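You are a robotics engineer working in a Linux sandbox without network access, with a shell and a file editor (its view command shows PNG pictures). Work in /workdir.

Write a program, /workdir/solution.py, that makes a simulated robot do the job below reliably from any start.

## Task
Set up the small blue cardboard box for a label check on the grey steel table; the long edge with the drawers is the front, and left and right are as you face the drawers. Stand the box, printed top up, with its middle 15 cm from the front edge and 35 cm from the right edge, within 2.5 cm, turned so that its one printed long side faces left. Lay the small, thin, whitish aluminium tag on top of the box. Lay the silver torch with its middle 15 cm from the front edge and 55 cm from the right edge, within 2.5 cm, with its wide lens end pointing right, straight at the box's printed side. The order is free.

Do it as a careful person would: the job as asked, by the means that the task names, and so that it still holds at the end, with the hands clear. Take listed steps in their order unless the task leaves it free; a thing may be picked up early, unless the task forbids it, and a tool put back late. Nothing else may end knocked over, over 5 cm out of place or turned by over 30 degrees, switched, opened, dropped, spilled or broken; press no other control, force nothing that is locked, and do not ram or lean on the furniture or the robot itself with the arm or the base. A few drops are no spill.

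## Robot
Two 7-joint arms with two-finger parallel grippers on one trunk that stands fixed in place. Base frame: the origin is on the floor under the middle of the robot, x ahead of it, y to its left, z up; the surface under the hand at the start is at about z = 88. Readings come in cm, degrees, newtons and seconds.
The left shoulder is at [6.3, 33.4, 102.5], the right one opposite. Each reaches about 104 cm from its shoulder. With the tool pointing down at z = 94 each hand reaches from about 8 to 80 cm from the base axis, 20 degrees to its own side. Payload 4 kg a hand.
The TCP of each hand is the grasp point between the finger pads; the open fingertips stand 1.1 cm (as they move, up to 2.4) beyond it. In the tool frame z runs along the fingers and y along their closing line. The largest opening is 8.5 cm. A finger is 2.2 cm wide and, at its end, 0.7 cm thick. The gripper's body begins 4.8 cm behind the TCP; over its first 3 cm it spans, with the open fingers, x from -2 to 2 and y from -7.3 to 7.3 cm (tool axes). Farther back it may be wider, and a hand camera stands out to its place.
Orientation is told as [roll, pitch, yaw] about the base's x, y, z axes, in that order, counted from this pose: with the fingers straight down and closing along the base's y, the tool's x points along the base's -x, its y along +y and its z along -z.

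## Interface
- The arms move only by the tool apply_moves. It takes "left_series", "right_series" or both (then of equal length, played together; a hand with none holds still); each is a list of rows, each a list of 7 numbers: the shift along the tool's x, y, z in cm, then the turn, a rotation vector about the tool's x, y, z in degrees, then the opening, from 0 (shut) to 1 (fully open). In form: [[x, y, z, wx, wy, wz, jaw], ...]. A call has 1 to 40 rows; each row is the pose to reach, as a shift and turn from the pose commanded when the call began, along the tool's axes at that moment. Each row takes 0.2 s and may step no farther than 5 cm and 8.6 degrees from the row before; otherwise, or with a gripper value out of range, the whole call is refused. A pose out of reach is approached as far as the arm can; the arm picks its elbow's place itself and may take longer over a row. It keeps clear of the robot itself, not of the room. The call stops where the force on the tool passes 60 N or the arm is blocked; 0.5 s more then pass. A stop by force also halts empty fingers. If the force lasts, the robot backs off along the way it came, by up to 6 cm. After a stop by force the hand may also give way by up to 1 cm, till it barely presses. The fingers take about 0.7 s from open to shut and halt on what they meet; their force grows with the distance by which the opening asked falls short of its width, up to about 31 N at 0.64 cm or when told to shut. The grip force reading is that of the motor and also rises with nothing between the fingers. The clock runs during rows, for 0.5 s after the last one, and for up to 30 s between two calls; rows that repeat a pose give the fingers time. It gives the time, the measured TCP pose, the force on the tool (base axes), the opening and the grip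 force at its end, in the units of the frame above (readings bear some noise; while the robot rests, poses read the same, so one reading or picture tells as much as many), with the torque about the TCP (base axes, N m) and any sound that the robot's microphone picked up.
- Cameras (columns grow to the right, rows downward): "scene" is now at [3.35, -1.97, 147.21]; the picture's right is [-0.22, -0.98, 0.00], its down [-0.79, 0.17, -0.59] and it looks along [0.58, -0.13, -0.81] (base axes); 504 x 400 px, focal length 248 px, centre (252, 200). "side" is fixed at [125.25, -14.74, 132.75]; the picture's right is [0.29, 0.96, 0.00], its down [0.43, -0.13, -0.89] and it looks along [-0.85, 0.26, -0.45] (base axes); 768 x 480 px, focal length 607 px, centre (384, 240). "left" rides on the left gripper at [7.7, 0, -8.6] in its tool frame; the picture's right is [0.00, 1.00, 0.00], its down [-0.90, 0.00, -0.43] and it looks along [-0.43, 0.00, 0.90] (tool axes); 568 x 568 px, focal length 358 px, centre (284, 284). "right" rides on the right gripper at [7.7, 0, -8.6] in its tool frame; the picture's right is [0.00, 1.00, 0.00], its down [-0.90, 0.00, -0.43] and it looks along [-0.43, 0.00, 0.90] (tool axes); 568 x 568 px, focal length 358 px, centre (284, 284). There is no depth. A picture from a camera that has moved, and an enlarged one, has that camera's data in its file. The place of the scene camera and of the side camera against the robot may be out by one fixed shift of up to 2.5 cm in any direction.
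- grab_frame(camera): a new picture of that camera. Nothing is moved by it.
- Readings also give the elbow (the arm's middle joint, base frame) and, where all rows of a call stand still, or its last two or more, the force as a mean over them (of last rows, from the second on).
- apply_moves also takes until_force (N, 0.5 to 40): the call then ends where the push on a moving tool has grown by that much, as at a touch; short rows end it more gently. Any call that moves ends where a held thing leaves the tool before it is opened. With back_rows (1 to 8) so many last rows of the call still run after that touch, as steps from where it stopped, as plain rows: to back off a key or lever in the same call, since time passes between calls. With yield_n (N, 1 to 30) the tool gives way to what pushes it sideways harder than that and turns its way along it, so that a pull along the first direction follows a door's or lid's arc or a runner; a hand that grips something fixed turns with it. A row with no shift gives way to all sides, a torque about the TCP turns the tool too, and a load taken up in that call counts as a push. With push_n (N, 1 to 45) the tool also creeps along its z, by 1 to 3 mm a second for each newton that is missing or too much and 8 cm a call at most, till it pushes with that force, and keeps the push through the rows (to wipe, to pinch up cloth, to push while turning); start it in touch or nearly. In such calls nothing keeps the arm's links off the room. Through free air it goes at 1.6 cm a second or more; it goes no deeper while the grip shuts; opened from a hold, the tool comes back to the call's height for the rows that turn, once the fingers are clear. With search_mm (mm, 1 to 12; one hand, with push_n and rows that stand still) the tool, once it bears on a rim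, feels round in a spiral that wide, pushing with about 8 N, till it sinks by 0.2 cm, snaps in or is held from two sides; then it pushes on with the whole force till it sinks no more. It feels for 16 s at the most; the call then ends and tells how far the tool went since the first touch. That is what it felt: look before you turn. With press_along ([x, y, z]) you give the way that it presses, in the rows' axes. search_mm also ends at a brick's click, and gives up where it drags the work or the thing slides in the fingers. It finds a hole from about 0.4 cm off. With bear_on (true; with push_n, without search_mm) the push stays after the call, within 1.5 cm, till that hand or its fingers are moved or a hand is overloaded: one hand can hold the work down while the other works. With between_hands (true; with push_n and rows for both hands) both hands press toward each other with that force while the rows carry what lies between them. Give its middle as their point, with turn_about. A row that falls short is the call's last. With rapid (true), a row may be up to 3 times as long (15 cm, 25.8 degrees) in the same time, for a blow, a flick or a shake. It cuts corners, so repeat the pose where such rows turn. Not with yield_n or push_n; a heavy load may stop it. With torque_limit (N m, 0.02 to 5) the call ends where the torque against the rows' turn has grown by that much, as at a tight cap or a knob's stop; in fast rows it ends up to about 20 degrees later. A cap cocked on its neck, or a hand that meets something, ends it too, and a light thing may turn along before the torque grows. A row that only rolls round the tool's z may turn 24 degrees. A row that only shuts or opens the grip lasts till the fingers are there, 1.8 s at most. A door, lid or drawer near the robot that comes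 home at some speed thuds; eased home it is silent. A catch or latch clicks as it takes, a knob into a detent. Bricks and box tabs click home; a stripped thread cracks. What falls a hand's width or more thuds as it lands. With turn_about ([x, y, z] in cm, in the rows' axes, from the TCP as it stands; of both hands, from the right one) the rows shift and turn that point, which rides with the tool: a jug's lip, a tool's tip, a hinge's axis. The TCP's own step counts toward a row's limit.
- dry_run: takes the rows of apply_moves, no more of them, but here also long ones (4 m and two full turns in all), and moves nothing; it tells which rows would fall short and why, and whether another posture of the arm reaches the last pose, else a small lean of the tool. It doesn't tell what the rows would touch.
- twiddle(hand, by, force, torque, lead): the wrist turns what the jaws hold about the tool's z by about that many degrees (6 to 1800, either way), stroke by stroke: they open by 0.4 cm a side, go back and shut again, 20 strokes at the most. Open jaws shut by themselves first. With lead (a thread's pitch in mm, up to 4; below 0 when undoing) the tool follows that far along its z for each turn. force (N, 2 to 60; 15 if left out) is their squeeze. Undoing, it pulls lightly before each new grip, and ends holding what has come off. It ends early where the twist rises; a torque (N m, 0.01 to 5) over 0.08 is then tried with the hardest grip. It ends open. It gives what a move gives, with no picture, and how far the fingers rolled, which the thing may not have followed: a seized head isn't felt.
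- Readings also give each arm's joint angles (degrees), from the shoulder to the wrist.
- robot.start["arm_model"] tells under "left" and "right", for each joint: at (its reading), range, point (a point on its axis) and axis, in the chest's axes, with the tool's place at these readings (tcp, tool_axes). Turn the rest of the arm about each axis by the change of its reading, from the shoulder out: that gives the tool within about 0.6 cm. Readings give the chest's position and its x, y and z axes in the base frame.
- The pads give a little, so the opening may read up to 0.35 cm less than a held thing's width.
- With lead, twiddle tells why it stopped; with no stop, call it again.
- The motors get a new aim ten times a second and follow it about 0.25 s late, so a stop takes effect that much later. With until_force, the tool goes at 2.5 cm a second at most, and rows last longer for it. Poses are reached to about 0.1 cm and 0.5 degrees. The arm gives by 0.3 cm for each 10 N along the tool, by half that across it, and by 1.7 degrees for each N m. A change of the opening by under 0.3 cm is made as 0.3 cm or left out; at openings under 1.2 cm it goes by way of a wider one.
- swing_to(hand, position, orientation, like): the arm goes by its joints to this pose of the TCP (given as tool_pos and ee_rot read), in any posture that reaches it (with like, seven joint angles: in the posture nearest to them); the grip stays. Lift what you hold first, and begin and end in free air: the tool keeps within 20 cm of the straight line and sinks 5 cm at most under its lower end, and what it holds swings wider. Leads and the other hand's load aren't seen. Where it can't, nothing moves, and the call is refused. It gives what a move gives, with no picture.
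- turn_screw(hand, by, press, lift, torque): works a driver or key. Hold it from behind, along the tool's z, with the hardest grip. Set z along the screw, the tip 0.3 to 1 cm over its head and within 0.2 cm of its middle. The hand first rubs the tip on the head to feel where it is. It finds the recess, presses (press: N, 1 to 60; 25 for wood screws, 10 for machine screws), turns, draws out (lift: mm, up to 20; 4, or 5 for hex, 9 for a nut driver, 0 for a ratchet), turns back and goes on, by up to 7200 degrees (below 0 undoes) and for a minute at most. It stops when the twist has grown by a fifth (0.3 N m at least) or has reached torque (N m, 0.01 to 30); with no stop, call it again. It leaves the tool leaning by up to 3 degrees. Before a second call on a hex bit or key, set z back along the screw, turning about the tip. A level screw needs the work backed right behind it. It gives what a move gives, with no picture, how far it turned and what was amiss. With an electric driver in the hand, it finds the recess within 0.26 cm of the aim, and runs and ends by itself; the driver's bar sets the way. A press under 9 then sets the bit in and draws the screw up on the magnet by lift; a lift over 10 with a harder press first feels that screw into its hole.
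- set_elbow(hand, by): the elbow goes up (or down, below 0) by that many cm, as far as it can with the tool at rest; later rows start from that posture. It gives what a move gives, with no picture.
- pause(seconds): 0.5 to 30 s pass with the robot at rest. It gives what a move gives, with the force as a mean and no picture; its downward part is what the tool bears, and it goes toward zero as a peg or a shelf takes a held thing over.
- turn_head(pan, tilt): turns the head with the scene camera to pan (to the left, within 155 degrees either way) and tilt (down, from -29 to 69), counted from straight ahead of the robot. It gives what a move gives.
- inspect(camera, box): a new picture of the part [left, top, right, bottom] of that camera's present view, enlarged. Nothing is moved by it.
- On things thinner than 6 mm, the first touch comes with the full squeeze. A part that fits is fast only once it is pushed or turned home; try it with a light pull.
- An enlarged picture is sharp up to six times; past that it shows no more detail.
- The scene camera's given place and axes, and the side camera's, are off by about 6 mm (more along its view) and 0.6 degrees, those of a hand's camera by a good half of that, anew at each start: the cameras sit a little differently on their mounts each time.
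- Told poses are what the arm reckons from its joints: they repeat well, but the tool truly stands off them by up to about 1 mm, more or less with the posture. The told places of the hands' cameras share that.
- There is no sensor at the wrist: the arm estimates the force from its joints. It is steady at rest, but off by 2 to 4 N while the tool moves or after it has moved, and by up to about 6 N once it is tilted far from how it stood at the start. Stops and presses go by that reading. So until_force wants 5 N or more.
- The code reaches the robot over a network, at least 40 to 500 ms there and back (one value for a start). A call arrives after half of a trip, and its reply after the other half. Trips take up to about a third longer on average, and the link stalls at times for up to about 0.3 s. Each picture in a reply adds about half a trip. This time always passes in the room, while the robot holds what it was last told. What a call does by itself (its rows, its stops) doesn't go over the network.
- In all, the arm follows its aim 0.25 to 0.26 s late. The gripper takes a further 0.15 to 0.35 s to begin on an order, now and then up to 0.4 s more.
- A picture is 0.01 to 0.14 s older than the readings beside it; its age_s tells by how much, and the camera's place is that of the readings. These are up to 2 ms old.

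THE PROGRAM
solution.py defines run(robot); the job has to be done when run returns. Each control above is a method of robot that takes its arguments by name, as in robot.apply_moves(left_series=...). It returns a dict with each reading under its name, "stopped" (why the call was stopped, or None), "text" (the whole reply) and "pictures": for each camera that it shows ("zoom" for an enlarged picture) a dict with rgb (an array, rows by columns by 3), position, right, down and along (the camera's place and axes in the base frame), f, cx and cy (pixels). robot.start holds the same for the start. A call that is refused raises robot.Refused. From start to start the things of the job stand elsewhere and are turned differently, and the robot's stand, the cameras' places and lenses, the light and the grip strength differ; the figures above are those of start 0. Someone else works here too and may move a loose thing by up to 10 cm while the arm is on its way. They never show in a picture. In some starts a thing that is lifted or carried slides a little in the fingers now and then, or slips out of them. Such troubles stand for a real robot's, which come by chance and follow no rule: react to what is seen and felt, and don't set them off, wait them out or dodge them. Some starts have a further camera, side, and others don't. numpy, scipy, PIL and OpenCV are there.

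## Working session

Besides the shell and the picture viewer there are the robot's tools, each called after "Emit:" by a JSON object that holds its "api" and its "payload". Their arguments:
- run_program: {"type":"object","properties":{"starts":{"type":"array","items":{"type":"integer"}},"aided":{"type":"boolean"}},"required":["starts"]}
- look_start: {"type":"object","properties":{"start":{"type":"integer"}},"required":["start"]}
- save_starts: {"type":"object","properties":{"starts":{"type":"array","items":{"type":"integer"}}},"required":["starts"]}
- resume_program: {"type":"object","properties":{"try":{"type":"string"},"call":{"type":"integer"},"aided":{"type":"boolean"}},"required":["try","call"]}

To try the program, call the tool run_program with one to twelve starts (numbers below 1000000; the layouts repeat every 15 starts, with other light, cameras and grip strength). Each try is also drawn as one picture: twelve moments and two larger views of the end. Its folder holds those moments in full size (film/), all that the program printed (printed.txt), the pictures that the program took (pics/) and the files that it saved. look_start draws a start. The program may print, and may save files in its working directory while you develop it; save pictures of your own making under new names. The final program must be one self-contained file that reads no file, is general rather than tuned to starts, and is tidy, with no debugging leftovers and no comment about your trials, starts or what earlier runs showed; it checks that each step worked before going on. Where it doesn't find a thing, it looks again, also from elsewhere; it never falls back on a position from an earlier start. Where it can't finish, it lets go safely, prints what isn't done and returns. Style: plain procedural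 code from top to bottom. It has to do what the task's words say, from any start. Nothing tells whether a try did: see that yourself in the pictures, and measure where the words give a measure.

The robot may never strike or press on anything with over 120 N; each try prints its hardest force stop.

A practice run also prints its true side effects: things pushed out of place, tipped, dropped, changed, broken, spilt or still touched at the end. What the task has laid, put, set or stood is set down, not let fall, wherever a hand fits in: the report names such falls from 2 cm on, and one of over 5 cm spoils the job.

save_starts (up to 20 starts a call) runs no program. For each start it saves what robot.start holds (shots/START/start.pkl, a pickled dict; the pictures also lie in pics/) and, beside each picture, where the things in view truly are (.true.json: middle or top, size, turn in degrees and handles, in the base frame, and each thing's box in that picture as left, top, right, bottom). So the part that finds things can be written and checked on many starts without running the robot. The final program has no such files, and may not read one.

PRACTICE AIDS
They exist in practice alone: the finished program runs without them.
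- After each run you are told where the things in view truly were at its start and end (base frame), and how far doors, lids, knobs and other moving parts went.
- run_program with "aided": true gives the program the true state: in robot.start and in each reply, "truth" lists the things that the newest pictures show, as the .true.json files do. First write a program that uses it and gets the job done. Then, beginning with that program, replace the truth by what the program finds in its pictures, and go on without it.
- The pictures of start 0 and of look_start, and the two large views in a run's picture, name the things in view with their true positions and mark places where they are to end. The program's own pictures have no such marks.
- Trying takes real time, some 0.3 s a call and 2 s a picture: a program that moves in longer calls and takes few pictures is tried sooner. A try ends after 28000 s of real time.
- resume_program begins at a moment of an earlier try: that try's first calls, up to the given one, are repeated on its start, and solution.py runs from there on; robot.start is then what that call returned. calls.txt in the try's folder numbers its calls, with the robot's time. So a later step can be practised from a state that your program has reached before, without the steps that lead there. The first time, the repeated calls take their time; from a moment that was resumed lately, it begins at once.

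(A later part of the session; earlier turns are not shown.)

```bash
cd /workdir && wc -l main.py solution.py && sed -n 1,380p main.py
```

```text
  1033 main.py
  1118 solution.py
  2151 total
"""Set up the blue box, the aluminium tag and the torch for a label check.

Lengths are in cm and angles in degrees, in the base frame.
  table  [x, y, heading]        front right corner; heading runs left along the front edge.
                                (u, v) are the distances from the right and the front edge.
  thing  [x, y, z, heading]     middle of its underside; heading runs along its length. The
                                torch's points to the lens; the box's printed side faces
                                heading - 90.
  pose   [x, y, z, yaw, pitch]  of a hand; a positive pitch leans the fingers toward its camera.
"""
import cv2
import numpy as np
from scipy.spatial import cKDTree
from scipy.spatial.transform import Rotation

# The job
TABLE_Z = 88.0
TABLE_SIZE = (110.0, 60.0)
SIZE = {"box": (9.0, 6.0, 5.0), "tag": (7.0, 4.0, 0.3), "torch": (16.7, 4.4, 4.4)}
BEVEL = {"table": 0.3, "box": 0.05, "tag": 0.1}
TORCH_PROFILE = [(-8.3, 1.3), (-7.9, 1.5), (2.5, 1.5), (4.7, 2.17), (8.3, 2.2)]
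GOAL = {"box": (35.0, 15.0, 90.0), "torch": (55.0, 15.0, 180.0)}
STRICT, LENIENT = (1.0, 3.0), (1.7, 6.0)    # distance and angle: just after setting down, and later
MOST_STEPS = 24

# The robot
HANDS = ("left", "right")
SHOULDER = {"left": np.array([6.0, 33.0, 102.5]), "right": np.array([6.0, -33.0, 102.5])}
PARKED = {"left": np.array([38.0, 45.0, 120.0, 135.0, 0.0]), "right": np.array([38.0, -45.0, 120.0, 225.0, 0.0])}
WRIST_TO_TCP = 31.0
REACH = 72.3
WIDE_OPEN = 8.5
CAMERA_AT = np.array([7.7, 0.0, -8.6])
CAMERA_AXES = np.array([[0.0, 1.0, 0.0], [-0.903, 0.0, -0.43], [-0.43, 0.0, 0.903]])
TRAVEL_Z = TABLE_Z + 12.0

# Seeing
MID_HEIGHT = {"box": 2.5, "tag": 0.3, "torch": 1.9}
BLUR = {"box": 0.25, "tag": 0.15, "torch": 0.2}
SCORE_ANYWHERE = {"box": 0.68, "tag": 0.68, "torch": 0.55}
SCORE_WHERE_EXPECTED = {"box": 0.55, "tag": 0.6, "torch": 0.4}
WEAK_SIDE_ALLOWANCE = {"box": 0.6, "tag": 0.25, "torch": 1.0}
CAMERA_PLAY = (-1.4, -0.7, 0.0, 0.7, 1.4)    # how far along its view a camera may sit from its told place
PRINT_CONTRAST = 0.06
CLUTTER_HEIGHT = 3.5

# Gripping. Ways to take each thing: (turn of the jaws, width, shift along it, opening before, cost)
GRIPS = {"box": [(0, 6.0, 0.0, 8.5, 0), (0, 6.0, 0.0, 7.3, 12), (0, 6.0, 2.8, 7.5, 25), (0, 6.0, -2.8, 7.5, 25)],
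         "tag": [(0, 4.0, 0.0, 5.8, 0), (0, 4.0, 0.0, 5.1, 15), (90, 7.0, 0.0, 8.5, 30),
                 (0, 4.0, 2.0, 5.4, 40), (0, 4.0, -2.0, 5.4, 40)],
         "torch": [(0, 3.0, -2.5, 5.8, 0), (0, 3.0, -2.5, 4.4, 15), (0, 3.0, -5.2, 5.2, 30)]}
SKEWED_TORCH_GRIPS = [(turn, 3.0, shift, 6.6, 60) for turn in (22, -22) for shift in (-2.8, -5.2)]
GRIP_HEIGHT = {"box": 2.8, "tag": 0.1, "torch": 1.8}
TIP_HEIGHT = {"box": 1.2, "tag": 0.0, "torch": 0.3}
SQUEEZE = {"box": 0.35, "tag": 1.0, "torch": 1.0}
PITCHES = range(0, 56, 5)
LIFTS = (2.0, 3.5, 5.0, 6.6)

state = {}


# ---------------------------------------------------------------- geometry

def wrap(angle, period=360.0):
    return (angle + period / 2) % period - period / 2


def unit(angle):
    return np.stack([np.cos(np.radians(angle)), np.sin(np.radians(angle))], -1)


def length(vectors):
    return np.linalg.norm(vectors, axis=-1)


def joined(vectors, *values):
    """Append further coordinates to each vector."""
    return np.concatenate([vectors] + [np.broadcast_to(value, vectors.shape[:-1])[..., None] for value in values], -1)


def grid(*axes):
    return np.stack(np.meshgrid(*axes), -1).reshape(-1, len(axes)).astype(float)


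def on_table(table, u, v):
    return table[:2] + np.multiply.outer(u, unit(table[2])) + np.multiply.outer(v, unit(table[2] - 90))


def from_edges(table, xy):
    return (xy - table[:2]) @ unit(table[2]), (xy - table[:2]) @ unit(table[2] - 90)


def inside_table(xy, margin=0.0):
    u, v = from_edges(state["table"], xy)
    return (np.minimum(u, v) > margin) & (u < TABLE_SIZE[0] - margin) & (v < TABLE_SIZE[1] - margin)


def thing_axes(thing):
    return np.array([[*unit(thing[3]), 0], [*unit(thing[3] + 90), 0], [0, 0, 1]])


def placed(points, thing):
    return points @ thing_axes(thing) + thing[:3]


def tool_axes(pose):
    """Rows are the tool's x, y and z."""
    cos, sin = unit(pose[4])
    ahead = unit(pose[3])
    return np.array([[*(-cos * ahead), sin], [-ahead[1], ahead[0], 0.0], [*(-sin * ahead), -cos]])


def backed(pose, by):
    """The pose drawn back along the fingers."""
    lean = unit(pose[..., 4])
    back = joined(lean[..., 1:] * unit(pose[..., 3]), lean[..., 0], 0.0, 0.0)
    return pose + np.asarray(by)[..., None] * back


def raised(pose, by):
    return pose + np.array([0, 0, by, 0, 0])


def drawn_clear(pose, least=9.0):
    """The pose drawn back till the hand can travel freely."""
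    return backed(pose, np.maximum(least, (TRAVEL_Z - pose[..., 2]) / unit(pose[..., 4])[..., 0]))


def tip_length(opening):
    """How far the fingertips stand beyond the TCP; they swing on an arc."""
    return np.sqrt(5.7 ** 2 - (opening / 2 - 0.6) ** 2) - 3.27


def arm_layout(hand, pose):
    """Distance and bearing of the wrist from the shoulder."""
    wrist = backed(pose, WRIST_TO_TCP)[..., :3] - SHOULDER[hand]
    return length(wrist), np.degrees(np.arctan2(wrist[..., 1], wrist[..., 0]))


def unwound(hand, pose):
    """The same pose with the yaw counted within the one turn that the wrist allows."""
    bearing = arm_layout(hand, pose)[1]
    return joined(pose[..., :3], bearing + (pose[..., 3] - bearing) % 360, pose[..., 4])


def strain(hand, pose):
    """A cost that grows toward the arm's limits, and is infinite past them."""
    stretch, bearing = arm_layout(hand, pose)
    twist = abs(pose[..., 3] - bearing - 180)
    ahead = backed(pose, WRIST_TO_TCP)[..., 0] - SHOULDER[hand][0]
    within = (stretch > 32) & (stretch < REACH) & (twist < 145) & (ahead > 15)
    return np.where(within, 2.5 * np.maximum(stretch - 67, 0) + 0.2 * np.maximum(twist - 110, 0), np.inf)


# ---------------------------------------------------------------- moving

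def measured(hand):
    turn = Rotation.from_euler("xyz", state["reply"][hand + "_ee_rot"], degrees=True)
    return np.array(state["reply"][hand + "_tool_pos"], float), turn.apply(np.diag([-1.0, 1.0, -1.0]))


def hand_pose(hand):
    position, axes = measured(hand)
    pose = np.r_[position, np.degrees([np.arctan2(-axes[1, 0], axes[1, 1]), np.arcsin(axes[0, 2])])]
    roll = state["reply"][hand + "_joint angles"][6]
    expected = arm_layout(hand, pose)[1] + 180 + (roll if hand == "right" else -roll)
    pose[3] = expected + wrap(pose[3] - expected)
    return pose


def opening_of(hand):
    return state["reply"][hand + "_opening"]


def play(robot, hand, rows, opening, **options):
    jaw = min(opening / WIDE_OPEN, 1.0)
    series = [[float(value) for value in (*row, jaw)] for row in rows]
    state["reply"] = robot.apply_moves(**{hand + "_series": series}, **options)
    return not state["reply"]["stopped"]


def move(robot, hand, poses, opening, step=4.0, turn=7.5, **options):
    """Go through the poses in straight lines. True if the hand got to the last one."""
    track = [hand_pose(hand)]
    for pose in poses:
        begin, change = track[-1], pose - track[-1]
        count = int(np.ceil(max(length(change[:3]) / step, length(change[3:]) / turn, 1)))
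        track += [begin + change * (index + 1) / count for index in range(count)]
    del track[0]
    while track:
        position, axes = measured(hand)
        first_yaw, rows = track[0][3], []
        while track and len(rows) < 40 and abs(track[0][3] - first_yaw) < 150:
            pose = track.pop(0)
            spin = Rotation.from_matrix(axes @ tool_axes(pose).T).as_rotvec(degrees=True)
            rows.append([*(axes @ (pose[:3] - position)), *spin])
        if not play(robot, hand, rows, opening, **options):
            return False
    miss = hand_pose(hand) - poses[-1]
    return length(miss[:3]) < 0.8 and length(miss[3:]) < 3


def set_jaws(robot, hand, opening, rise=0.0):
    play(robot, hand, [[*(measured(hand)[1] @ [0, 0, rise]), 0, 0, 0]] * 3, opening)


def unfold(robot, hand):
    """Park an arm by its joints, with the elbow up."""
    pose = PARKED[hand]
    bearing = arm_layout(hand, pose)[1]
    side = 1 if hand == "right" else -1
    posture = [side * bearing, 5, 0, 75, 0, 100, side * (pose[3] - bearing - 180)]
    try:
        state["reply"] = robot.swing_to(hand=hand, position=pose[:3].tolist(), like=[float(q) for q in posture],
                                        orientation=[0.0, 0.0, float(wrap(pose[3]))])
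    except robot.Refused:
        move(robot, hand, [pose], WIDE_OPEN)


def withdraw(robot, hand):
    """Draw an empty hand back out of the things' height."""
    pose = hand_pose(hand)
    if pose[2] < TRAVEL_Z - 0.5:
        move(robot, hand, [drawn_clear(pose, 0.0)], opening_of(hand), step=2.0)


def travel(robot, hand, pose):
    """Bring an empty hand to a pose above the things, with the other one parked."""
    other = state["working"]
    if other not in (None, hand):
        withdraw(robot, other)
        move(robot, other, [np.r_[PARKED[other][:3], np.clip(hand_pose(other)[3], 90, 270), 0]], WIDE_OPEN)
    state["working"] = hand
    withdraw(robot, hand)
    if move(robot, hand, [pose], WIDE_OPEN):
        return True
    if not state["reply"]["stopped"] and hand_pose(hand)[2] > TRAVEL_Z - 1:
        move(robot, hand, [drawn_clear(hand_pose(hand))], WIDE_OPEN)
        unfold(robot, hand)
        return move(robot, hand, [pose], WIDE_OPEN)
    return False


def lower(robot, hand, pose, opening, beyond):
    """Go down to the pose by feel, and up to `beyond` cm farther. Gives the height left over."""
    for force in (6, 9):
        if hand_pose(hand)[2] > pose[2] + 0.7:
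            move(robot, hand, [backed(pose, 0.5 if beyond else 0.0)], opening, step=0.4, until_force=force)
    if beyond and hand_pose(hand)[2] < pose[2] + 0.7:
        for force in (5, 7):
            if hand_pose(hand)[2] > pose[2] + 0.15:
                move(robot, hand, [raised(pose, -beyond)], opening, step=0.1, until_force=force)
    return hand_pose(hand)[2] - pose[2]


# ---------------------------------------------------------------- pictures

def take_picture(robot, camera):
    picture = dict(robot.grab_frame(camera=camera)["pictures"][camera])
    if camera in HANDS:
        picture["opening"] = opening_of(camera)
    picture["cues"] = cues_of(picture)
    return picture


def cues_of(picture):
    """Brightness, blueness and redness against the table's grey, and the amount of fine detail."""
    rgb = np.asarray(picture["rgb"], np.float32) + 8
    if state["table"] is not None:
        top = joined(on_table(state["table"], *grid(*(np.arange(2, size - 1) for size in TABLE_SIZE)).T), TABLE_Z)
        columns, rows = project(picture, top[visible(picture, top)]).astype(int).T
        if len(rows) > 50:
            rgb /= np.median(rgb[rows, columns] / rgb[rows, columns].mean(1, keepdims=True), 0)
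    red, green, blue = cv2.split(rgb)
    shrink = min((picture["position"][2] - TABLE_Z) / 30, 1.0)
    light = cv2.resize(red + green + blue, None, fx=shrink, fy=shrink, interpolation=cv2.INTER_AREA)
    light = np.log(cv2.GaussianBlur(light, (0, 0), 0.9))
    bend = sum(second ** 2 for first in slopes(light) for second in slopes(first))
    detail = cv2.resize(bend / (bend + 18 * np.median(bend)), red.shape[::-1])
    return cv2.merge([red + green + blue, (blue - red) / (blue + red), (red - green) / (red + green), detail])


def disc(radius):
    return cv2.getStructuringElement(cv2.MORPH_ELLIPSE, (2 * round(radius) + 1,) * 2)


def moved_ahead(picture, by):
    """The picture with its camera taken to sit farther along its view."""
    return dict(picture, position=picture["position"] + by * np.asarray(picture["along"]))


def project(picture, points):
    offset = points - picture["position"]
    scale = picture["f"] / np.maximum(offset @ picture["along"], 0.1)
    return np.stack([picture["cx"] - 0.5 + scale * (offset @ picture["right"]),
                     picture["cy"] - 0.5 + scale * (offset @ picture["down"])], -1).astype(np.float32)


def visible(picture, points, margin=0.0):
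    """Which points lie in the picture and are not behind the gripper."""
    column, row = np.moveaxis(project(picture, points), -1, 0)
    height, width = picture["rgb"].shape[:2]
    seen = (np.minimum(column, row) > margin) & (column < width - 1 - margin) & (row < height - 1 - margin)
    if "opening" in picture:
        tips = np.array([[x, picture["opening"] / 2, tip_length(picture["opening"])] for x in (1.1, -1.1)])
        tips = (tips - CAMERA_AT) @ CAMERA_AXES.T
        tips = picture["f"] * tips[:, :2] / tips[:, 2:]
        below, aside = row - picture["cy"] + margin, abs(column - picture["cx"]) + margin
        seen &= (below < 0.58 * picture["f"]) & ((below < tips[0, 1] - 14) | (aside < tips[1, 0] - 10))
    return seen


def view_of(picture, points, blur):
    """The four cues at a 2-D array of points, and where these are visible."""
    depth = (points[len(points) // 2, points.shape[1] // 2] - picture["position"]) @ picture["along"]
    pixels = max(blur * picture["f"] / max(depth, 10.0), 0.6)
    cues = cv2.GaussianBlur(picture["cues"], (0, 0), pixels)
    view = cv2.remap(cues, project(picture, points), None, cv2.INTER_LINEAR, borderMode=cv2.BORDER_REPLICATE)
    brightness, *others = cv2.split(view)
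    return np.log(brightness), *others, visible(picture, points, 1 + 1.5 * pixels).astype(np.float32)


def slopes(image):
    return cv2.Sobel(image, cv2.CV_32F, 1, 0, scale=0.125), cv2.Sobel(image, cv2.CV_32F, 0, 1, scale=0.125)


def edges(image, floor):
    """The gradient, scaled so that every clear edge counts about 1."""
    across, down = slopes(image)
    norm = np.sqrt(across ** 2 + down ** 2 + floor ** 2)
    return across / norm, down / norm


# ---------------------------------------------------------------- finding the table

def table_from_afar(picture):
    """Fit the table's rectangle. The front is the long edge that shows the dark drawers to the robot."""
    cell = 0.7
    u, v = np.meshgrid(np.arange(-130, 130, cell), np.arange(-10, 130, cell))
    long, short = (int(size / cell / 2) for size in TABLE_SIZE)
    best = (0.0, None)
    for heading in range(181):
        points = joined(on_table(np.array([0.0, 0.0, heading]), u, v), TABLE_Z)
        light, _, redness, _, seen = view_of(picture, points, 0.0)
        light_u, light_v = edges(light, 0.04)
        red_u, red_v = edges(redness, 0.006)
        front = cv2.blur(seen * (light_v - abs(light_u)), (2 * long, 1))
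        right = cv2.blur(seen * np.maximum(light_u - abs(light_v), abs(red_u) - abs(red_v)), (1, 2 * short))
        back = cv2.blur(seen * np.maximum(abs(light_v) - abs(light_u), abs(red_v) - abs(red_u)), (2 * long, 1))
        busy = cv2.blur(seen * (light_u ** 2 + light_v ** 2) + 0.3 * (1 - seen), (2 * long - 16, 2 * short - 16))
        score = (1.5 * np.roll(front, short, 0) + np.roll(right, long, 1) - busy
                 + 0.5 * np.roll(cv2.dilate(back, np.ones((9, 1))), -short, 0))[short:-short, long:-long]
        at = np.unravel_index(score.argmax(), score.shape)
        if score[at] > best[0]:
            best = (score[at], np.r_[points[at][:2], heading])
    return best


def edge_stretch(picture, table, front):
    """Points on the visible part of the front or the right edge; none if it doesn't show clearly."""
    along, inward = np.meshgrid(np.arange(3, TABLE_SIZE[0 if front else 1] - 8, 0.25), np.arange(-8, 8, 0.08))
    best = (0.55, np.zeros((0, 2)))
    for turn in np.arange(-4, 4.1, 0.2):
        xy = on_table(table + [0, 0, turn], *((along, inward) if front else (inward, along)))
        light, *_, seen = view_of(picture, joined(xy, TABLE_Z), 0.08)
        step = (edges(light, 0.03)[1] * seen).sum(1) / np.maximum(seen.sum(1), 80)
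        score = np.array([step[row] - abs(step[row + 6:row + 40]).max(initial=0) / 2 for row in range(len(step))])
        row = score.argmax()
        if score[row] > best[0]:
            best = (score[row], xy[row][seen[row] > 0])
    return best[1]


def table_from_above(pictures, table):
    front, right = (np.vstack([edge_stretch(picture, table, side) for picture in pictures]) for side in (True, False))
    if len(front) < 160 or len(right) < 60:
        return None
    table = table - [0, 0, np.degrees(np.arctan(np.polyfit(*from_edges(table, front), 1)[0]))]
    u, v = from_edges(table, right)[0].mean(), from_edges(table, front)[1].mean()
    return np.r_[on_table(table, u - BEVEL["table"], v - BEVEL["table"]), table[2]]
```

```bash
cd /workdir && sed -n 380,720p main.py
```

```text
    return np.r_[on_table(table, u - BEVEL["table"], v - BEVEL["table"]), table[2]]


def find_table(robot):
    pan, tilt = state["reply"]["head pan, tilt"]
    for turn in (0, 25, -25, 50, -50):
        if turn:
            state["reply"] = robot.turn_head(pan=pan + turn, tilt=tilt)
        score, rough = table_from_afar(take_picture(robot, "scene"))
        if score < 0.9:
            continue
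        state["table"] = rough
        pictures = [look_over(robot, (-5, 26), (-5, 28)), look_over(robot, (20, 76), (-3, 30))]
        pictures = [picture for picture in pictures if picture]
        state["table"] = table_from_above(pictures, rough) if pictures else None
        if state["table"] is not None:
            return pictures
    return []


# ---------------------------------------------------------------- finding the things

def convex_pieces(name):
    if name == "torch":
        ring = unit(np.arange(0, 360, 15))
        rings = [np.c_[np.full(len(ring), s), r * ring + [0, 1.87 + 0.042 * s]] for s, r in TORCH_PROFILE]
        return [np.vstack(pair) for pair in zip(rings, rings[1:])]
    long, wide, high = SIZE[name] - 2 * BEVEL[name] * np.array([1, 1, 0])
    return [grid([-long / 2, long / 2], [-wide / 2, wide / 2], [0.0, high] if name == "box" else [high])]


def silhouette(name, thing, eye, half, cell):
    """The thing as seen from the eye, drawn on a level square of cells through its middle."""
    mask = np.zeros((4 * half + 2, 4 * half + 2), np.float32)
    for piece in convex_pieces(name):
        rays = placed(piece, thing) - eye
        outline = eye[:2] + rays[:, :2] * (thing[2] + MID_HEIGHT[name] - eye[2]) / rays[:, 2:]
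        corners = 2 * ((outline - thing[:2]) / cell + half + 0.25)
        cv2.fillConvexPoly(mask, cv2.convexHull(np.round(16 * corners).astype(np.int32)), 1.0, shift=4)
    return cv2.resize(mask, None, fx=0.5, fy=0.5, interpolation=cv2.INTER_AREA)


def evidence_for(picture, name, points, cell):
    """Where edges lead into something like the thing, where its surface shows, and what can be judged at all."""
    light, blueness, redness, detail, seen = view_of(picture, points, max(cell, BLUR[name]))
    if name == "box":
        return *edges(np.clip(blueness, 0.03, 0.2), 0.07 * cell), 0.3 * np.clip(5 * blueness, 0, 1) - 0.2, seen
    colour = np.clip(10 * np.hypot(blueness - 0.02, 1.5 * redness) - 0.9, 0, 1)
    if points[0, 0, 2] > TABLE_Z + SIZE["box"][2]:
        across, down = edges(light - 5 * np.clip(blueness, 0, 0.3), 0.04)
        return across, down, -0.4 * (across ** 2 + down ** 2) - colour, seen
    seen *= cv2.erode(np.uint8(colour < 0.5), disc(0.5 / cell)) * inside_table(points[..., :2], 0.8)
    if name == "tag":
        across, down = edges(light, 0.025) * np.clip(3 * detail - 0.2, 0, 1)
        return across, down, -0.4 * (across ** 2 + down ** 2), seen
    body = cv2.erode(cv2.dilate(detail, disc(0.5 / cell)), disc(0.7 / cell))
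    contrast = np.clip(2 * abs(light - np.median(light)) - 0.4, 0, 1)
    return *edges(np.clip(body, 0.2, 0.7), 0.15 * cell), 0.6 * np.maximum(body, contrast) - 0.4, seen


def match_shape(picture, name, near, reach, headings, cell):
    """Slide the thing's outline over the picture. Gives (score, weakest side, visible share, thing), best first."""
    half = int((np.hypot(*SIZE[name][:2]) / 2 + min(SIZE[name][2], 3) + 0.7) / cell)
    steps = np.arange(-int(reach / cell) - half, int(reach / cell) + half + 1) * cell
    xy = near[:2] + np.stack(np.meshgrid(steps, steps), -1)
    *evidence, seen = evidence_for(picture, name, joined(xy, near[2] + MID_HEIGHT[name]), cell)
    field = cv2.merge(evidence) * seen[..., None]
    centres = xy[half:-half, half:-half]
    off_table = 9.0 * ~inside_table(centres)
    found = []
    for heading in headings:
        mask = silhouette(name, np.r_[near[:3], heading], picture["position"], half, cell)
        normal = np.dstack(slopes(mask))
        rim = length(normal)
        core = cv2.erode(mask, disc(2))
        score = cv2.matchTemplate(field, np.dstack([normal / rim.sum(), core / core.sum()]), cv2.TM_CCORR) - off_table
        row, column = np.unravel_index(score.argmax(), score.shape)
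        window = np.s_[row:row + len(mask), column:column + len(mask)]
        agreement, shown = (field[window][..., :2] * normal).sum(-1), seen[window] * rim
        sides = [normal @ unit(heading + turn) > 0.7 * rim for turn in (0, 90, 180, 270)]
        weakest = min([agreement[side].sum() / shown[side].sum() for side in sides
                       if shown[side].sum() > 0.4 * rim[side].sum()], default=0.0)
        found.append((score[row, column], weakest, shown.sum() / rim.sum(), np.r_[centres[row, column], near[2], heading]))
    return sorted(found, key=lambda entry: -entry[0])


def find_shape(picture, name, near, reach, headings):
    """The best fit within reach of a place, coarse to fine. Gives (score, visible share, thing)."""
    period = 360 if name == "torch" else 180
    rough, guesses = match_shape(picture, name, near, reach, headings, 0.25), []
    for score, _, _, thing in rough:
        if score > max(0.15, 0.6 * rough[0][0]) and all(
                length(thing[:2] - other[:2]) > 3 or abs(wrap(thing[3] - other[3], period)) > 25 for other in guesses):
            guesses.append(thing)
    best = (0.0, 0.0, None)
    for guess in guesses[:3]:
        fits = [match_shape(moved_ahead(picture, by), name, guess, 2.0, guess[3] + np.arange(-9, 10, 3), 0.2)[0]
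                for by in CAMERA_PLAY]
        index = np.argmax([fit[0] - 0.04 * by ** 2 for by, fit in zip(CAMERA_PLAY, fits)])
        closer, thing = moved_ahead(picture, CAMERA_PLAY[index]), fits[index][3]
        score, weakest, share, thing = match_shape(closer, name, thing, 0.7, thing[3] + np.linspace(-3, 3, 9), 0.12)[0]
        score = min(score / max(share, 0.7), weakest + WEAK_SIDE_ALLOWANCE[name])
        if score > best[0]:
            best = (score, share, thing)
    return best


def locate(picture, name, around, reach):
    """Look for a thing on the table, and for the tag on the box too. Notes it and gives True if it shows."""
    things, near = state["things"], np.r_[around, TABLE_Z]
    fits = [find_shape(picture, name, near, reach, range(0, 360 if name == "torch" else 180, 6))]
    if name == "tag" and "box" in things:
        fits.append(find_shape(picture, name, goal_of("tag"), 4.5, range(0, 180, 6)))
    if name == "torch" and fits[0][1] < 0.9:
        # Only a whole torch shows for sure which end is its lens.
        if name not in things:
            return False
        fits = [find_shape(picture, name, near, reach, things[name][3] + np.arange(-60, 61, 6))]
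    score, share, thing = max(fits, key=lambda fit: fit[0])
    as_expected = thing is not None and name in things and length(thing[:3] - things[name][:3]) < 2.2
    least_score, least_share = (SCORE_WHERE_EXPECTED[name], 0.45) if as_expected else (SCORE_ANYWHERE[name], 0.6)
    if score < least_score or share < least_share:
        return False
    if name == "torch" and as_expected and not in_full_view(picture, name):
        # With an end out of sight, its place along its length can't be told anew.
        thing[:2] -= unit(thing[3]) * ((thing[:2] - things[name][:2]) @ unit(thing[3]))
    if name != "torch" and name in things:
        thing[3] = things[name][3] + wrap(thing[3] - things[name][3], 180)
    if name == "box" and (name not in things or abs(thing[3] - things[name][3]) > 45):
        state["print"] = "unknown"
    things[name], state["last_seen"][name] = thing, thing.copy()
    return True


def relocate(picture, name):
    """Find a thing again near where it was, or forget its place."""
    found = name in state["things"] and locate(picture, name, state["things"][name][:2], 13.0)
    if not found:
        state["things"].pop(name, None)
    return found


def in_full_view(picture, name):
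    """Whether the thing's noted place shows whole in the picture, with no other thing in front of it."""
    points = placed(np.vstack(convex_pieces(name)), state["things"][name])
    rays = points + np.linspace(0, 0.4, 21)[:, None, None] * (picture["position"] - points)
    taller = {other: place for other, place in others_than(name).items() if other != "tag" and name != "box"}
    return visible(picture, points, 12).all() and gap_to_things(rays, taller) > 0.2


def refresh(picture, name):
    """Find a thing again, and every other one whose place the picture shows well."""
    for other in SIZE:
        if other == name or (other in state["things"] and in_full_view(picture, other)):
            relocate(picture, other)
    return name in state["things"]


def note_clutter(pictures):
    """Note where coloured or black things that are not part of the job lie on the table."""
    u, v = np.meshgrid(np.arange(1.5, TABLE_SIZE[0] - 1.5, 0.4), np.arange(1.5, TABLE_SIZE[1] - 1.5, 0.4))
    points = joined(on_table(state["table"], u, v), TABLE_Z)
    taken, empty = np.zeros(u.shape, bool), np.zeros(u.shape, bool)
    for picture in pictures:
        light, blueness, redness, _, seen = view_of(picture, points, 0.2)
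        seen = seen > 0
        if not seen.any():
            continue
        plain = [np.median(channel[seen]) for channel in (light, blueness, redness)]
        odd = (np.hypot(blueness - plain[1], 1.5 * (redness - plain[2])) > 0.1) | (light < plain[0] - 1.2)
        for name, thing in state["things"].items():
            for height in np.linspace(0, SIZE[name][2], 4):
                on_ray = points + (picture["position"] - points) * height / (picture["position"][2] - TABLE_Z)
                seen &= gaps_to(on_ray, name, thing) > 1.2
        taken |= odd & seen
        empty |= ~odd & seen
    taken = cv2.morphologyEx(np.uint8(taken & ~empty), cv2.MORPH_OPEN, np.ones((3, 3))) > 0
    state["clutter"] = cKDTree(points[taken][:, :2]) if taken.any() else None


# ---------------------------------------------------------------- choosing views

def look_from(robot, eyes, points):
    """Take a picture that shows the points from one of the eyes, by a handy pose not used before."""
    options = []
    for yaw, pitch in grid(range(0, 360, 15), (0, 12, 25, 38)):
        axes = tool_axes([0, 0, 0, yaw, pitch])
        lens = dict(state["lens"], **dict(zip(("right", "down", "along"), CAMERA_AXES @ axes)))
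        shown = visible(lens, points - eyes[:, None], 12).mean(1)
        for hand in HANDS:
            poses = unwound(hand, joined(eyes - CAMERA_AT @ axes, yaw, pitch))
            way = poses - hand_pose(hand)
            costs = (400 * (1 - shown) + strain(hand, poses) + length(way[:, :3]) / 4 + length(way[:, 3:]) / 8
                     + np.arange(len(eyes)) / 2 + (0 if state["working"] in (None, hand) else 15))
            for earlier in state["views"]:
                costs += 12 * (length((poses - earlier) * [1, 1, 1, 0.2, 0.2]) < 8)
            costs[poses[:, 2] < TRAVEL_Z + 3] = np.inf
            options.append((costs.min(), hand, poses[costs.argmin()]))
    for cost, hand, pose in sorted(options, key=lambda option: option[0])[:3]:
        state["views"].append(pose)
        if np.isfinite(cost) and travel(robot, hand, pose):
            return take_picture(robot, hand)
    return None


def look_over(robot, across, deep):
    """A picture from above of the part of the table between the given u and v."""
    table, patch = state["table"], grid(np.linspace(*across, 5), np.linspace(*deep, 4))
    height = max(0.8 * (across[1] - across[0]), 1.15 * (deep[1] - deep[0]), 24.0)
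    shifts = grid((0, -6, 6, -14), (-6, 0, -12, -18), (0, 4))
    shifts = shifts[np.argsort(length(shifts - [0, -6, 0]))]
    eyes = joined(on_table(table, *(patch.mean(0) + shifts[:, :2]).T), TABLE_Z + height + shifts[:, 2])
    return look_from(robot, eyes, joined(on_table(table, *patch.T), TABLE_Z))


def search(robot):
    """Look over the table from several places for the things whose place isn't known."""
    for across, deep in (((22, 72), (0, 30)), ((2, 36), (2, 28)), ((28, 54), (2, 24)), ((46, 76), (2, 26)),
                         ((40, 84), (12, 42)), ((4, 46), (12, 42))):
        missing = [name for name in SIZE if name not in state["things"]]
        picture = missing and look_over(robot, across, deep)
        for name in missing if picture else ():
            locate(picture, name, on_table(state["table"], np.mean(across), np.mean(deep)), 32.0)


def side_points(box, side):
    """Points on the box's long side that is believed to be printed (side 1) or plain (side -1)."""
    along, up = np.meshgrid(np.arange(-3.3, 3.3, 0.06), np.arange(1.0, 4.1, 0.06))
    return placed(np.dstack([along, np.full(along.shape, -side * SIZE["box"][1] / 2), up]), box)


def print_contrast(picture, box, side):
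    """How strongly light strokes stand out on a long side of the box; None if it doesn't show."""
    light, blueness, _, _, seen = view_of(picture, side_points(box, side), 0.06)
    facing = unit(box[3] - 90 * side) @ (picture["position"][:2] - box[:2])
    if facing < 10 or seen.mean() < 0.7 or np.median(blueness) < 0.08:
        return None
    return float((light - cv2.GaussianBlur(light, (0, 0), 6))[seen > 0].std())


def check_print(robot):
    """Look at the box's long sides to learn which one is printed."""
    contrasts = {}
    for side in (1, -1, 1, -1):
        if side in contrasts or max(contrasts.values(), default=0) > PRINT_CONTRAST:
            continue
        box = state["things"]["box"]
        turns, slants = grid((0, 20, -20, 40, -40), (42, 35)).T
        away = joined(unit(slants)[:, 1:] * unit(box[3] - 90 * side + turns), unit(slants)[:, 0])
        picture = look_from(robot, box[:3] + [0, 0, 2.5] + 30 * away, placed(1.2 * convex_pieces("box")[0], box))
        if picture and not refresh(picture, "box"):
            return
        contrast = print_contrast(picture, state["things"]["box"], side) if picture else None
        if contrast is not None:
            contrasts[side] = contrast
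    if contrasts and contrasts.get(1, PRINT_CONTRAST) < contrasts.get(-1, PRINT_CONTRAST):
        state["things"]["box"][3] += 180
    if contrasts or state["print"] == "carried":
        state["print"] = "seen"


# ---------------------------------------------------------------- planning

def gaps_to(points, name, thing):
    size = np.array(SIZE[name])
    local = (points - thing[:3]) @ thing_axes(thing).T - [0, 0, size[2] / 2]
    return (abs(local) - size / 2).max(-1)


def gap_to_things(points, things):
    return min([gaps_to(points, name, thing).min() for name, thing in things.items()], default=9.0)


def gap_to_clutter(points):
    low = points[points[:, 2] < TABLE_Z + CLUTTER_HEIGHT + 0.5]
    return state["clutter"].query(low[:, :2])[0].min() if state["clutter"] and len(low) else 9.0


def body_points(name, thing):
    long, wide, _ = SIZE[name]
    return placed(grid(np.linspace(-long / 2, long / 2, 13), np.linspace(-wide / 2, wide / 2, 7), [0.1]), thing)


def gripper_points(pose, opening):
    finger = [(0.0, 0.0), (0.7, 0.0), (0.85, 1.0), (1.0, 2.0), (1.2, 3.0), (1.4, 3.75), (2.0, 4.4), (2.6, 5.0), (3.1, 6.0)]
    points = [[x, side * (opening / 2 + out), tip_length(opening) - back]
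              for out, back in finger for side in (-1, 1) for x in np.linspace(-1.1, 1.1, 4) * (1.6 if back > 4 else 1)]
    palm = grid((-2, 0, 2), np.linspace(-4, 4, 5), [-4.8])
    camera = grid((5.5, 7.5, 9.5), (-2, 0, 2), [-7.0])
    wrist = [joined(4.5 * unit(np.arange(0, 360, 30)), z) for z in range(-9, -32, -3)]
    return np.vstack([points, palm, camera, *wrist]) @ tool_axes(pose) + pose[:3]


def grasps_for(name):
    """Every way to hold the thing, each with the tool's pose in the thing's own frame."""
    grasps = []
    last_resorts = SKEWED_TORCH_GRIPS if name == "torch" and state["stuck"] else []
    for turn, width, shift, opening, cost in GRIPS[name] + last_resorts:
        for yaw, pitch in grid((turn, turn + 180), PITCHES):
            cos, sin = unit(pitch)
            toward_corner = 1.1 * min(pitch / 15, 0.8) if name == "tag" else 0.0
            depth = (GRIP_HEIGHT[name] - TIP_HEIGHT[name] - (1.1 - toward_corner) * sin) / cos
            contact = np.array([-toward_corner, 0, tip_length(width) - depth])
            offset = [shift, 0, GRIP_HEIGHT[name]] - contact @ tool_axes([0, 0, 0, yaw, pitch])
            for hand in HANDS:
                grasps.append({"hand": hand, "offset": offset, "yaw": yaw, "pitch": pitch, "width": width,
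                               "opening": opening, "cost": cost + pitch, "key": (hand, turn, shift, opening, yaw)})
    return grasps


def holding(grasp, thing):
    """The hand's pose when it holds the thing by this grasp."""
    x, y, z = grasp["offset"]
    xy = thing[..., :2] + x * unit(thing[..., 3]) + y * unit(thing[..., 3] + 90)
    return unwound(grasp["hand"], joined(xy, thing[..., 2] + z, thing[..., 3] + grasp["yaw"], grasp["pitch"]))


def effort(grasp, thing, goal):
    """The cost of taking a thing to a goal by this grasp, as far as reach and turning go."""
    pick, place = holding(grasp, thing), holding(grasp, goal)
    worst = [np.max([strain(grasp["hand"], p) for p in (pose, raised(pose, LIFTS[0]), drawn_clear(pose))], 0)
             for pose in (pick, place)]
    return grasp["cost"] + np.maximum(*worst) + abs(place[..., 3] - pick[..., 3]) / 12


def crowding(grasp, thing, others):
    """A cost for how near the open hand comes to other things; infinite where it would touch."""
    pose = holding(grasp, thing)
    points = np.vstack([gripper_points(backed(pose, by), grasp["opening"]) for by in (0, 1.5, 3, 5)])
    beside = {name: other for name, other in others.items() if other[2] + SIZE[name][2] > thing[2] + 0.1}
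    gap = gap_to_things(points, beside)
    return np.inf if gap < 0.3 else 40 * max(0.9 - gap, 0) + 60 * max(1.0 - gap_to_clutter(points), 0)


def stations_between(thing, goal, spin):
    """The places, about a cm apart, over which a thing is led to its goal."""
    corners = np.zeros((1, 3))
    if goal[2] > thing[2] + 1:
        # The tag goes onto the box end first, as it would turn over if it fell across the edge sideways.
        along, across, _ = thing_axes(goal) @ (thing[:3] - goal[:3])
        run_up = np.copysign(9.5, along)
```

```bash
cd /workdir && sed -n 720,1100p main.py
```

```text
        run_up = np.copysign(9.5, along)
        corners = np.array([[run_up, np.clip(across, -7.5, 7.5), 0], [run_up, 0, 0], [0, 0, 0]])
    stations = [np.r_[thing[:2], TABLE_Z, thing[3]]]
    for corner in placed(corners, goal):
        begin, end = stations[-1], np.r_[corner[:2], TABLE_Z, thing[3] + spin]
        count = int(max(length(end[:2] - begin[:2]), abs(end[3] - begin[3]) / 8)) + 2
        stations += list(np.linspace(begin, end, count)[1:])
    return np.array(stations)


def carry_path(name, grasp, thing, goal, others):
    """Poses from above the thing to above its goal: low, and higher only over what is in the way."""
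    stations = stations_between(thing, goal, holding(grasp, goal)[3] - holding(grasp, thing)[3])
    count = len(stations)
    lifts = np.full(count, LIFTS[-1])
    for index, station in enumerate(stations):
        for lift in LIFTS[:-1]:
            held = station + [0, 0, lift, 0]
            points = np.vstack([body_points(name, held), gripper_points(holding(grasp, held), grasp["width"])])
            if min(gap_to_things(points, others), gap_to_clutter(points)) > (1.2 if name == "tag" else 0.6):
                lifts[index] = lift
                break
    poses, high = holding(grasp, stations), np.flatnonzero(lifts > LIFTS[0])
    first, last = (max(high[0] - 1, 0), min(high[-1] + 1, count - 1)) if len(high) else (0, count - 1)
    stretches = [(0, first, LIFTS[0]), (first, last, lifts.max()), (last, count - 1, LIFTS[0])]
    return np.array([raised(poses[index], lift) for begin, end, lift in stretches if end > begin
                     for index in [*range(begin, end, 2), end]])


def can_follow(hand, path):
    return abs(np.diff(path[:, 3])).max() < 90 and np.isfinite(strain(hand, path)).all()


def left_behind(name, others):
    """The other things, without one that rides along on the box."""
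    return {other: place for other, place in others.items() if name != "box" or place[2] < TABLE_Z + 1}


def others_than(name, **changes):
    return {other: thing for other, thing in {**state["things"], **changes}.items() if other != name}


def plan_transfer(name, thing, goal, others):
    """The best (grasp, goal) that takes a thing to its goal in one go, or None."""
    goals = [goal, goal + [0, 0, 0, 180]] if name == "tag" else [goal]
    options = [(effort(grasp, thing, end) + 40 * state["failed"].count((name, grasp["key"]))
                + (0 if state["working"] in (None, grasp["hand"]) else 4), grasp, end)
               for grasp in grasps_for(name) for end in goals]
    staying = left_behind(name, others)
    best = (np.inf, None)
    for cost, grasp, end in sorted(options, key=lambda option: option[0]):
        if cost >= best[0]:
            break
        cost += crowding(grasp, thing, others) + crowding(grasp, end, staying)
        if cost < best[0] and can_follow(grasp["hand"], carry_path(name, grasp, thing, end, staying)):
            best = (cost, (grasp, end))
    return best[1]


def room_at(name, spot, others):
    """How much room a thing would have at a spot; none near the table's edge."""
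    points = body_points(name, spot)
    return min(gap_to_things(points, others), gap_to_clutter(points)) if inside_table(points[:, :2], 2.0).all() else 0.0


def plan_stopover(name, goal):
    """A (grasp, spot) that takes a thing to a clear spot from which its goal is in reach, or None."""
    thing, others = state["things"][name], others_than(name)
    u, v, heading = grid(range(12, 76, 4), range(8, 29, 3), range(0, 360, 15)).T
    spots = joined(on_table(state["table"], u, v), TABLE_Z, state["table"][2] + heading)
    ends = [goal, goal + [0, 0, 0, 180]] if name == "tag" else [goal]
    grasps = grasps_for(name)
    there = [effort(grasp, thing, spots) for grasp in grasps if np.isfinite(effort(grasp, thing, thing))]
    onward = [effort(grasp, spots, end) for grasp in grasps for end in ends if np.isfinite(effort(grasp, end, end))]
    if not there or not onward:
        return None
    costs = np.min(there, 0) + np.min(onward, 0) + (length(spots[:, :2] - thing[:2]) + length(spots[:, :2] - goal[:2])) / 2
    tries = 0
    for index in np.argsort(costs)[:np.isfinite(costs).sum()]:
        room = min(room_at(name, spots[index], things) for things in (others, {"box": goal_of("box")}))
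        if room > (4.5 if name == "torch" else 6.0):
            plan = plan_transfer(name, thing, spots[index], others)
            tries += 1
            if plan or tries == 6:
                return plan
    return None


def plan_retreat(place):
    """A (grasp, spot) that draws the box lengthwise away from a place, or None."""
    box, others = state["things"]["box"], others_than("box")
    spot = np.r_[box[:2] + np.copysign(8.0, (box[:2] - place[:2]) @ unit(box[3])) * unit(box[3]), box[2:]]
    plan = plan_transfer("box", box, spot, others) if room_at("box", spot, others) > 1 else None
    return plan or plan_stopover("box", goal_of("box"))


def goal_of(name):
    if name == "tag":
        return state["things"]["box"] + [0, 0, SIZE["box"][2], 0]
    u, v, heading = GOAL[name]
    return np.r_[on_table(state["table"], u, v), TABLE_Z, state["table"][2] + heading]


def in_place(name, tolerance=LENIENT):
    if name not in state["things"] or (name == "tag" and "box" not in state["things"]):
        return False
    thing, goal = state["things"][name], goal_of(name)
    if name == "tag":
        return bool((abs(thing_axes(goal) @ (thing[:3] - goal[:3])) < [1.8, 1.3, 0.5]).all())
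    turned_right = abs(wrap(thing[3] - goal[3])) < tolerance[1] and (name != "box" or state["print"] != "unknown")
    return turned_right and length(thing[:2] - goal[:2]) < tolerance[0]


def can_be_taken(name, others):
    thing = state["things"][name]
    return any(np.isfinite(effort(grasp, thing, thing)) and np.isfinite(crowding(grasp, thing, others))
               for grasp in grasps_for(name))


def plan_step(name):
    """The next transfer (name, grasp, goal) that brings a thing nearer to its goal, or None."""
    if name == "tag" and not in_place("box"):
        return None
    goal, others = goal_of(name), others_than(name)
    on_top = [other for other, place in others.items() if place[2] > TABLE_Z + 1]
    in_the_way = [other for other, place in others.items() if name != "tag" and other not in on_top
                  and (gap_to_things(body_points(name, goal), {other: place}) < 1.0
                       or not can_be_taken(other, {name: goal}))]
    wanted = in_the_way[0] if in_the_way else name
    plan = None if in_the_way else plan_transfer(name, state["things"][name], goal, others)
    plan = plan or plan_stopover(wanted, goal_of(wanted))
    if plan:
        return wanted, *plan
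    place = state["things"][wanted]
    for neighbour in sorted(others_than(wanted), key=lambda other: length(state["things"][other][:2] - place[:2])):
        if gap_to_things(body_points(wanted, place), {neighbour: state["things"][neighbour]}) < 6:
            plan = plan_stopover(neighbour, goal_of(neighbour))
            if plan:
                return neighbour, *plan
    return None


# ---------------------------------------------------------------- handling

def approach(robot, name, grasp):
    """Bring the open fingers just above the thing, looking on the way. False if it has to be planned anew."""
    hand, planned = grasp["hand"], {other: place.copy() for other, place in state["things"].items()}
    if not travel(robot, hand, drawn_clear(holding(grasp, planned[name]))):
        state["failed"].append((name, grasp["key"]))
        return False
    for last_look in (False, True):
        if not refresh(take_picture(robot, hand), name):
            state["failed"].append((name, grasp["key"]))
        for other, place in planned.items():
            shift = state["things"].get(other, place + 99) - place
            if length(shift[:3]) > (1.5 if other == name else 2.5) or abs(wrap(shift[3])) > 8:
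                return False
        if not last_look:
            move(robot, hand, [backed(holding(grasp, state["things"][name]), 5.0)], grasp["opening"], step=2.0)
    return True


def grip(robot, name, grasp):
    """Lower the fingers round the thing and shut them. True if they hold something of its width."""
    hand, opening, width = grasp["hand"], grasp["opening"], grasp["width"]
    thing = state["things"][name]
    pose = holding(grasp, thing)
    move(robot, hand, [backed(pose, 4.5)], opening)
    if name == "tag":
        # The tips swing down as they shut: feel for the surface, then rise so that they just skim it.
        swing = (tip_length(width) - tip_length(opening)) * unit(pose[4])[0]
        left = lower(robot, hand, raised(pose, -swing), opening, 0.8 if thing[2] < TABLE_Z + 1 else 0.1)
        set_jaws(robot, hand, opening, 0.4 * swing)
    else:
        left = lower(robot, hand, pose, opening, 0.0)
    if left > 0.6:
        return False
    set_jaws(robot, hand, width - SQUEEZE[name])
    return still_held(name, grasp) and opening_of(hand) < width + 0.4


def still_held(name, grasp):
    return opening_of(grasp["hand"]) > grasp["width"] - min(0.6 * SQUEEZE[name], 0.4)


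def carry(robot, name, grasp, path):
    """Take the held thing along the path. False if it was lost or blocked."""
    hand, squeeze = grasp["hand"], grasp["width"] - SQUEEZE[name]
    return (move(robot, hand, path[:1], squeeze, step=1.5) and still_held(name, grasp)
            and move(robot, hand, path[1:], squeeze, step=2.4) and still_held(name, grasp))


def set_down(robot, name, grasp, pose):
    """Lower the held thing to the pose till it bears; on to the table if nothing is there to bear it."""
    squeeze, lowest = grasp["width"] - SQUEEZE[name], TABLE_Z + grasp["offset"][2]
    if lower(robot, grasp["hand"], pose, squeeze, 0.6) < -0.45 and pose[2] > lowest + 1:
        lower(robot, grasp["hand"], raised(pose, lowest - pose[2]), squeeze, 0.6)


def deliver(robot, name, grasp, goal):
    """Bring the held thing to its goal, or back if the way is blocked. Notes where to look for it then."""
    hand, thing = grasp["hand"], state["things"][name]
    path = carry_path(name, grasp, thing, goal, left_behind(name, others_than(name)))
    if carry(robot, name, grasp, path):
        thing[:] = goal
    elif still_held(name, grasp):
        state["failed"].append((name, grasp["key"]))
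        reached = length((path - hand_pose(hand)) * [1, 1, 1, 0.1, 0]).argmin()
        carry(robot, name, grasp, path[[reached, *range(reached, -1, -1)]])
        state["things"] = {name: thing}
    if still_held(name, grasp):
        set_down(robot, name, grasp, holding(grasp, thing))
    else:
        pose = hand_pose(hand)
        thing[:] = *pose[:2], TABLE_Z, pose[3] - grasp["yaw"]


def let_go(robot, name, grasp):
    """Lower what the hand still holds onto whatever lies below, then open."""
    if still_held(name, grasp):
        set_down(robot, name, grasp, hand_pose(grasp["hand"]))
    set_jaws(robot, grasp["hand"], grasp["opening"])


def transfer(robot, name, grasp, goal):
    """Move one thing to a goal and look at how it lies there. True if it is seen there."""
    hand, riding = grasp["hand"], name == "box" and state["things"].get("tag", goal)[2] > TABLE_Z + 1
    if not approach(robot, name, grasp):
        return False
    if grip(robot, name, grasp):
        state["held"] = (name, grasp)
        deliver(robot, name, grasp, goal)
        state["held"] = None
    else:
        state["failed"].append((name, grasp["key"]))
    set_jaws(robot, hand, grasp["opening"])
    if name == "box" and state["print"] == "seen":
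        state["print"] = "carried"
    if riding:
        state["things"]["tag"] = goal_of("tag")
    pose = hand_pose(hand)
    move(robot, hand, [backed(pose, 4.5)], grasp["opening"], step=1.5)
    move(robot, hand, [drawn_clear(pose, 11.0)], WIDE_OPEN)
    return refresh(take_picture(robot, hand), name) and length(state["things"][name][:3] - goal[:3]) < 2.0


def final_check(robot):
    """Look at the whole set-up from above, with the hands clear of it."""
    picture = look_over(robot, (27, 68), (4, 26))
    if picture:
        for name in SIZE:
            relocate(picture, name)
    return bool(picture) and all(in_place(name) for name in SIZE)


def do_job(robot):
    for hand in HANDS:
        unfold(robot, hand)
    pictures = find_table(robot)
    if not pictures:
        return False
    for picture in reversed(pictures):
        for name in SIZE:
            if name not in state["things"]:
                locate(picture, name, picture["position"][:2], 36.0)
    search(robot)
    note_clutter(pictures)
    checks_left, just_moved = 4, None
    for count in range(MOST_STEPS):
        search(robot)
        if "box" not in state["things"]:
            return False
        to_do = [name for name in SIZE if name in state["things"]
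                 and not in_place(name, STRICT if name == just_moved and count < MOST_STEPS / 2 else LENIENT)]
        just_moved = None
        if state["print"] == "unknown" or (state["print"] == "carried" and "box" not in to_do):
            check_print(robot)
        elif "tag" not in state["things"] and "tag" in state["last_seen"]:
            # The tag may lean on the box or be hidden by it.
            plan = plan_retreat(state["last_seen"]["tag"])
            if not plan or transfer(robot, "box", *plan):
                del state["last_seen"]["tag"]
        elif to_do:
            step = next(filter(None, map(plan_step, to_do)), None)
            if step:
                just_moved = step[0]
                transfer(robot, *step)
            elif state["stuck"]:
                return False
            state["stuck"] = not step
        else:
            done, checks_left = final_check(robot), checks_left - 1
            if done or not checks_left:
                return done
    return False


def run(robot):
    lens = dict(robot.start["pictures"]["left"], position=np.zeros(3), opening=WIDE_OPEN)
    state.update(reply=robot.start, lens=lens, table=None, things={}, last_seen={}, clutter=None,
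                 print="unknown", working=None, held=None, stuck=False, failed=[], views=[])
    try:
        done = do_job(robot)
    except robot.Refused as refusal:
        print("The robot refused a move:", refusal)
        done = False
    if done:
        print("Done: the box, the tag and the torch are in place.")
        return
    if state["held"]:
        let_go(robot, *state["held"])
    if state["working"]:
        withdraw(robot, state["working"])
    print("Not done:", ", ".join(name for name in SIZE if not in_place(name)) or "the final check")
```

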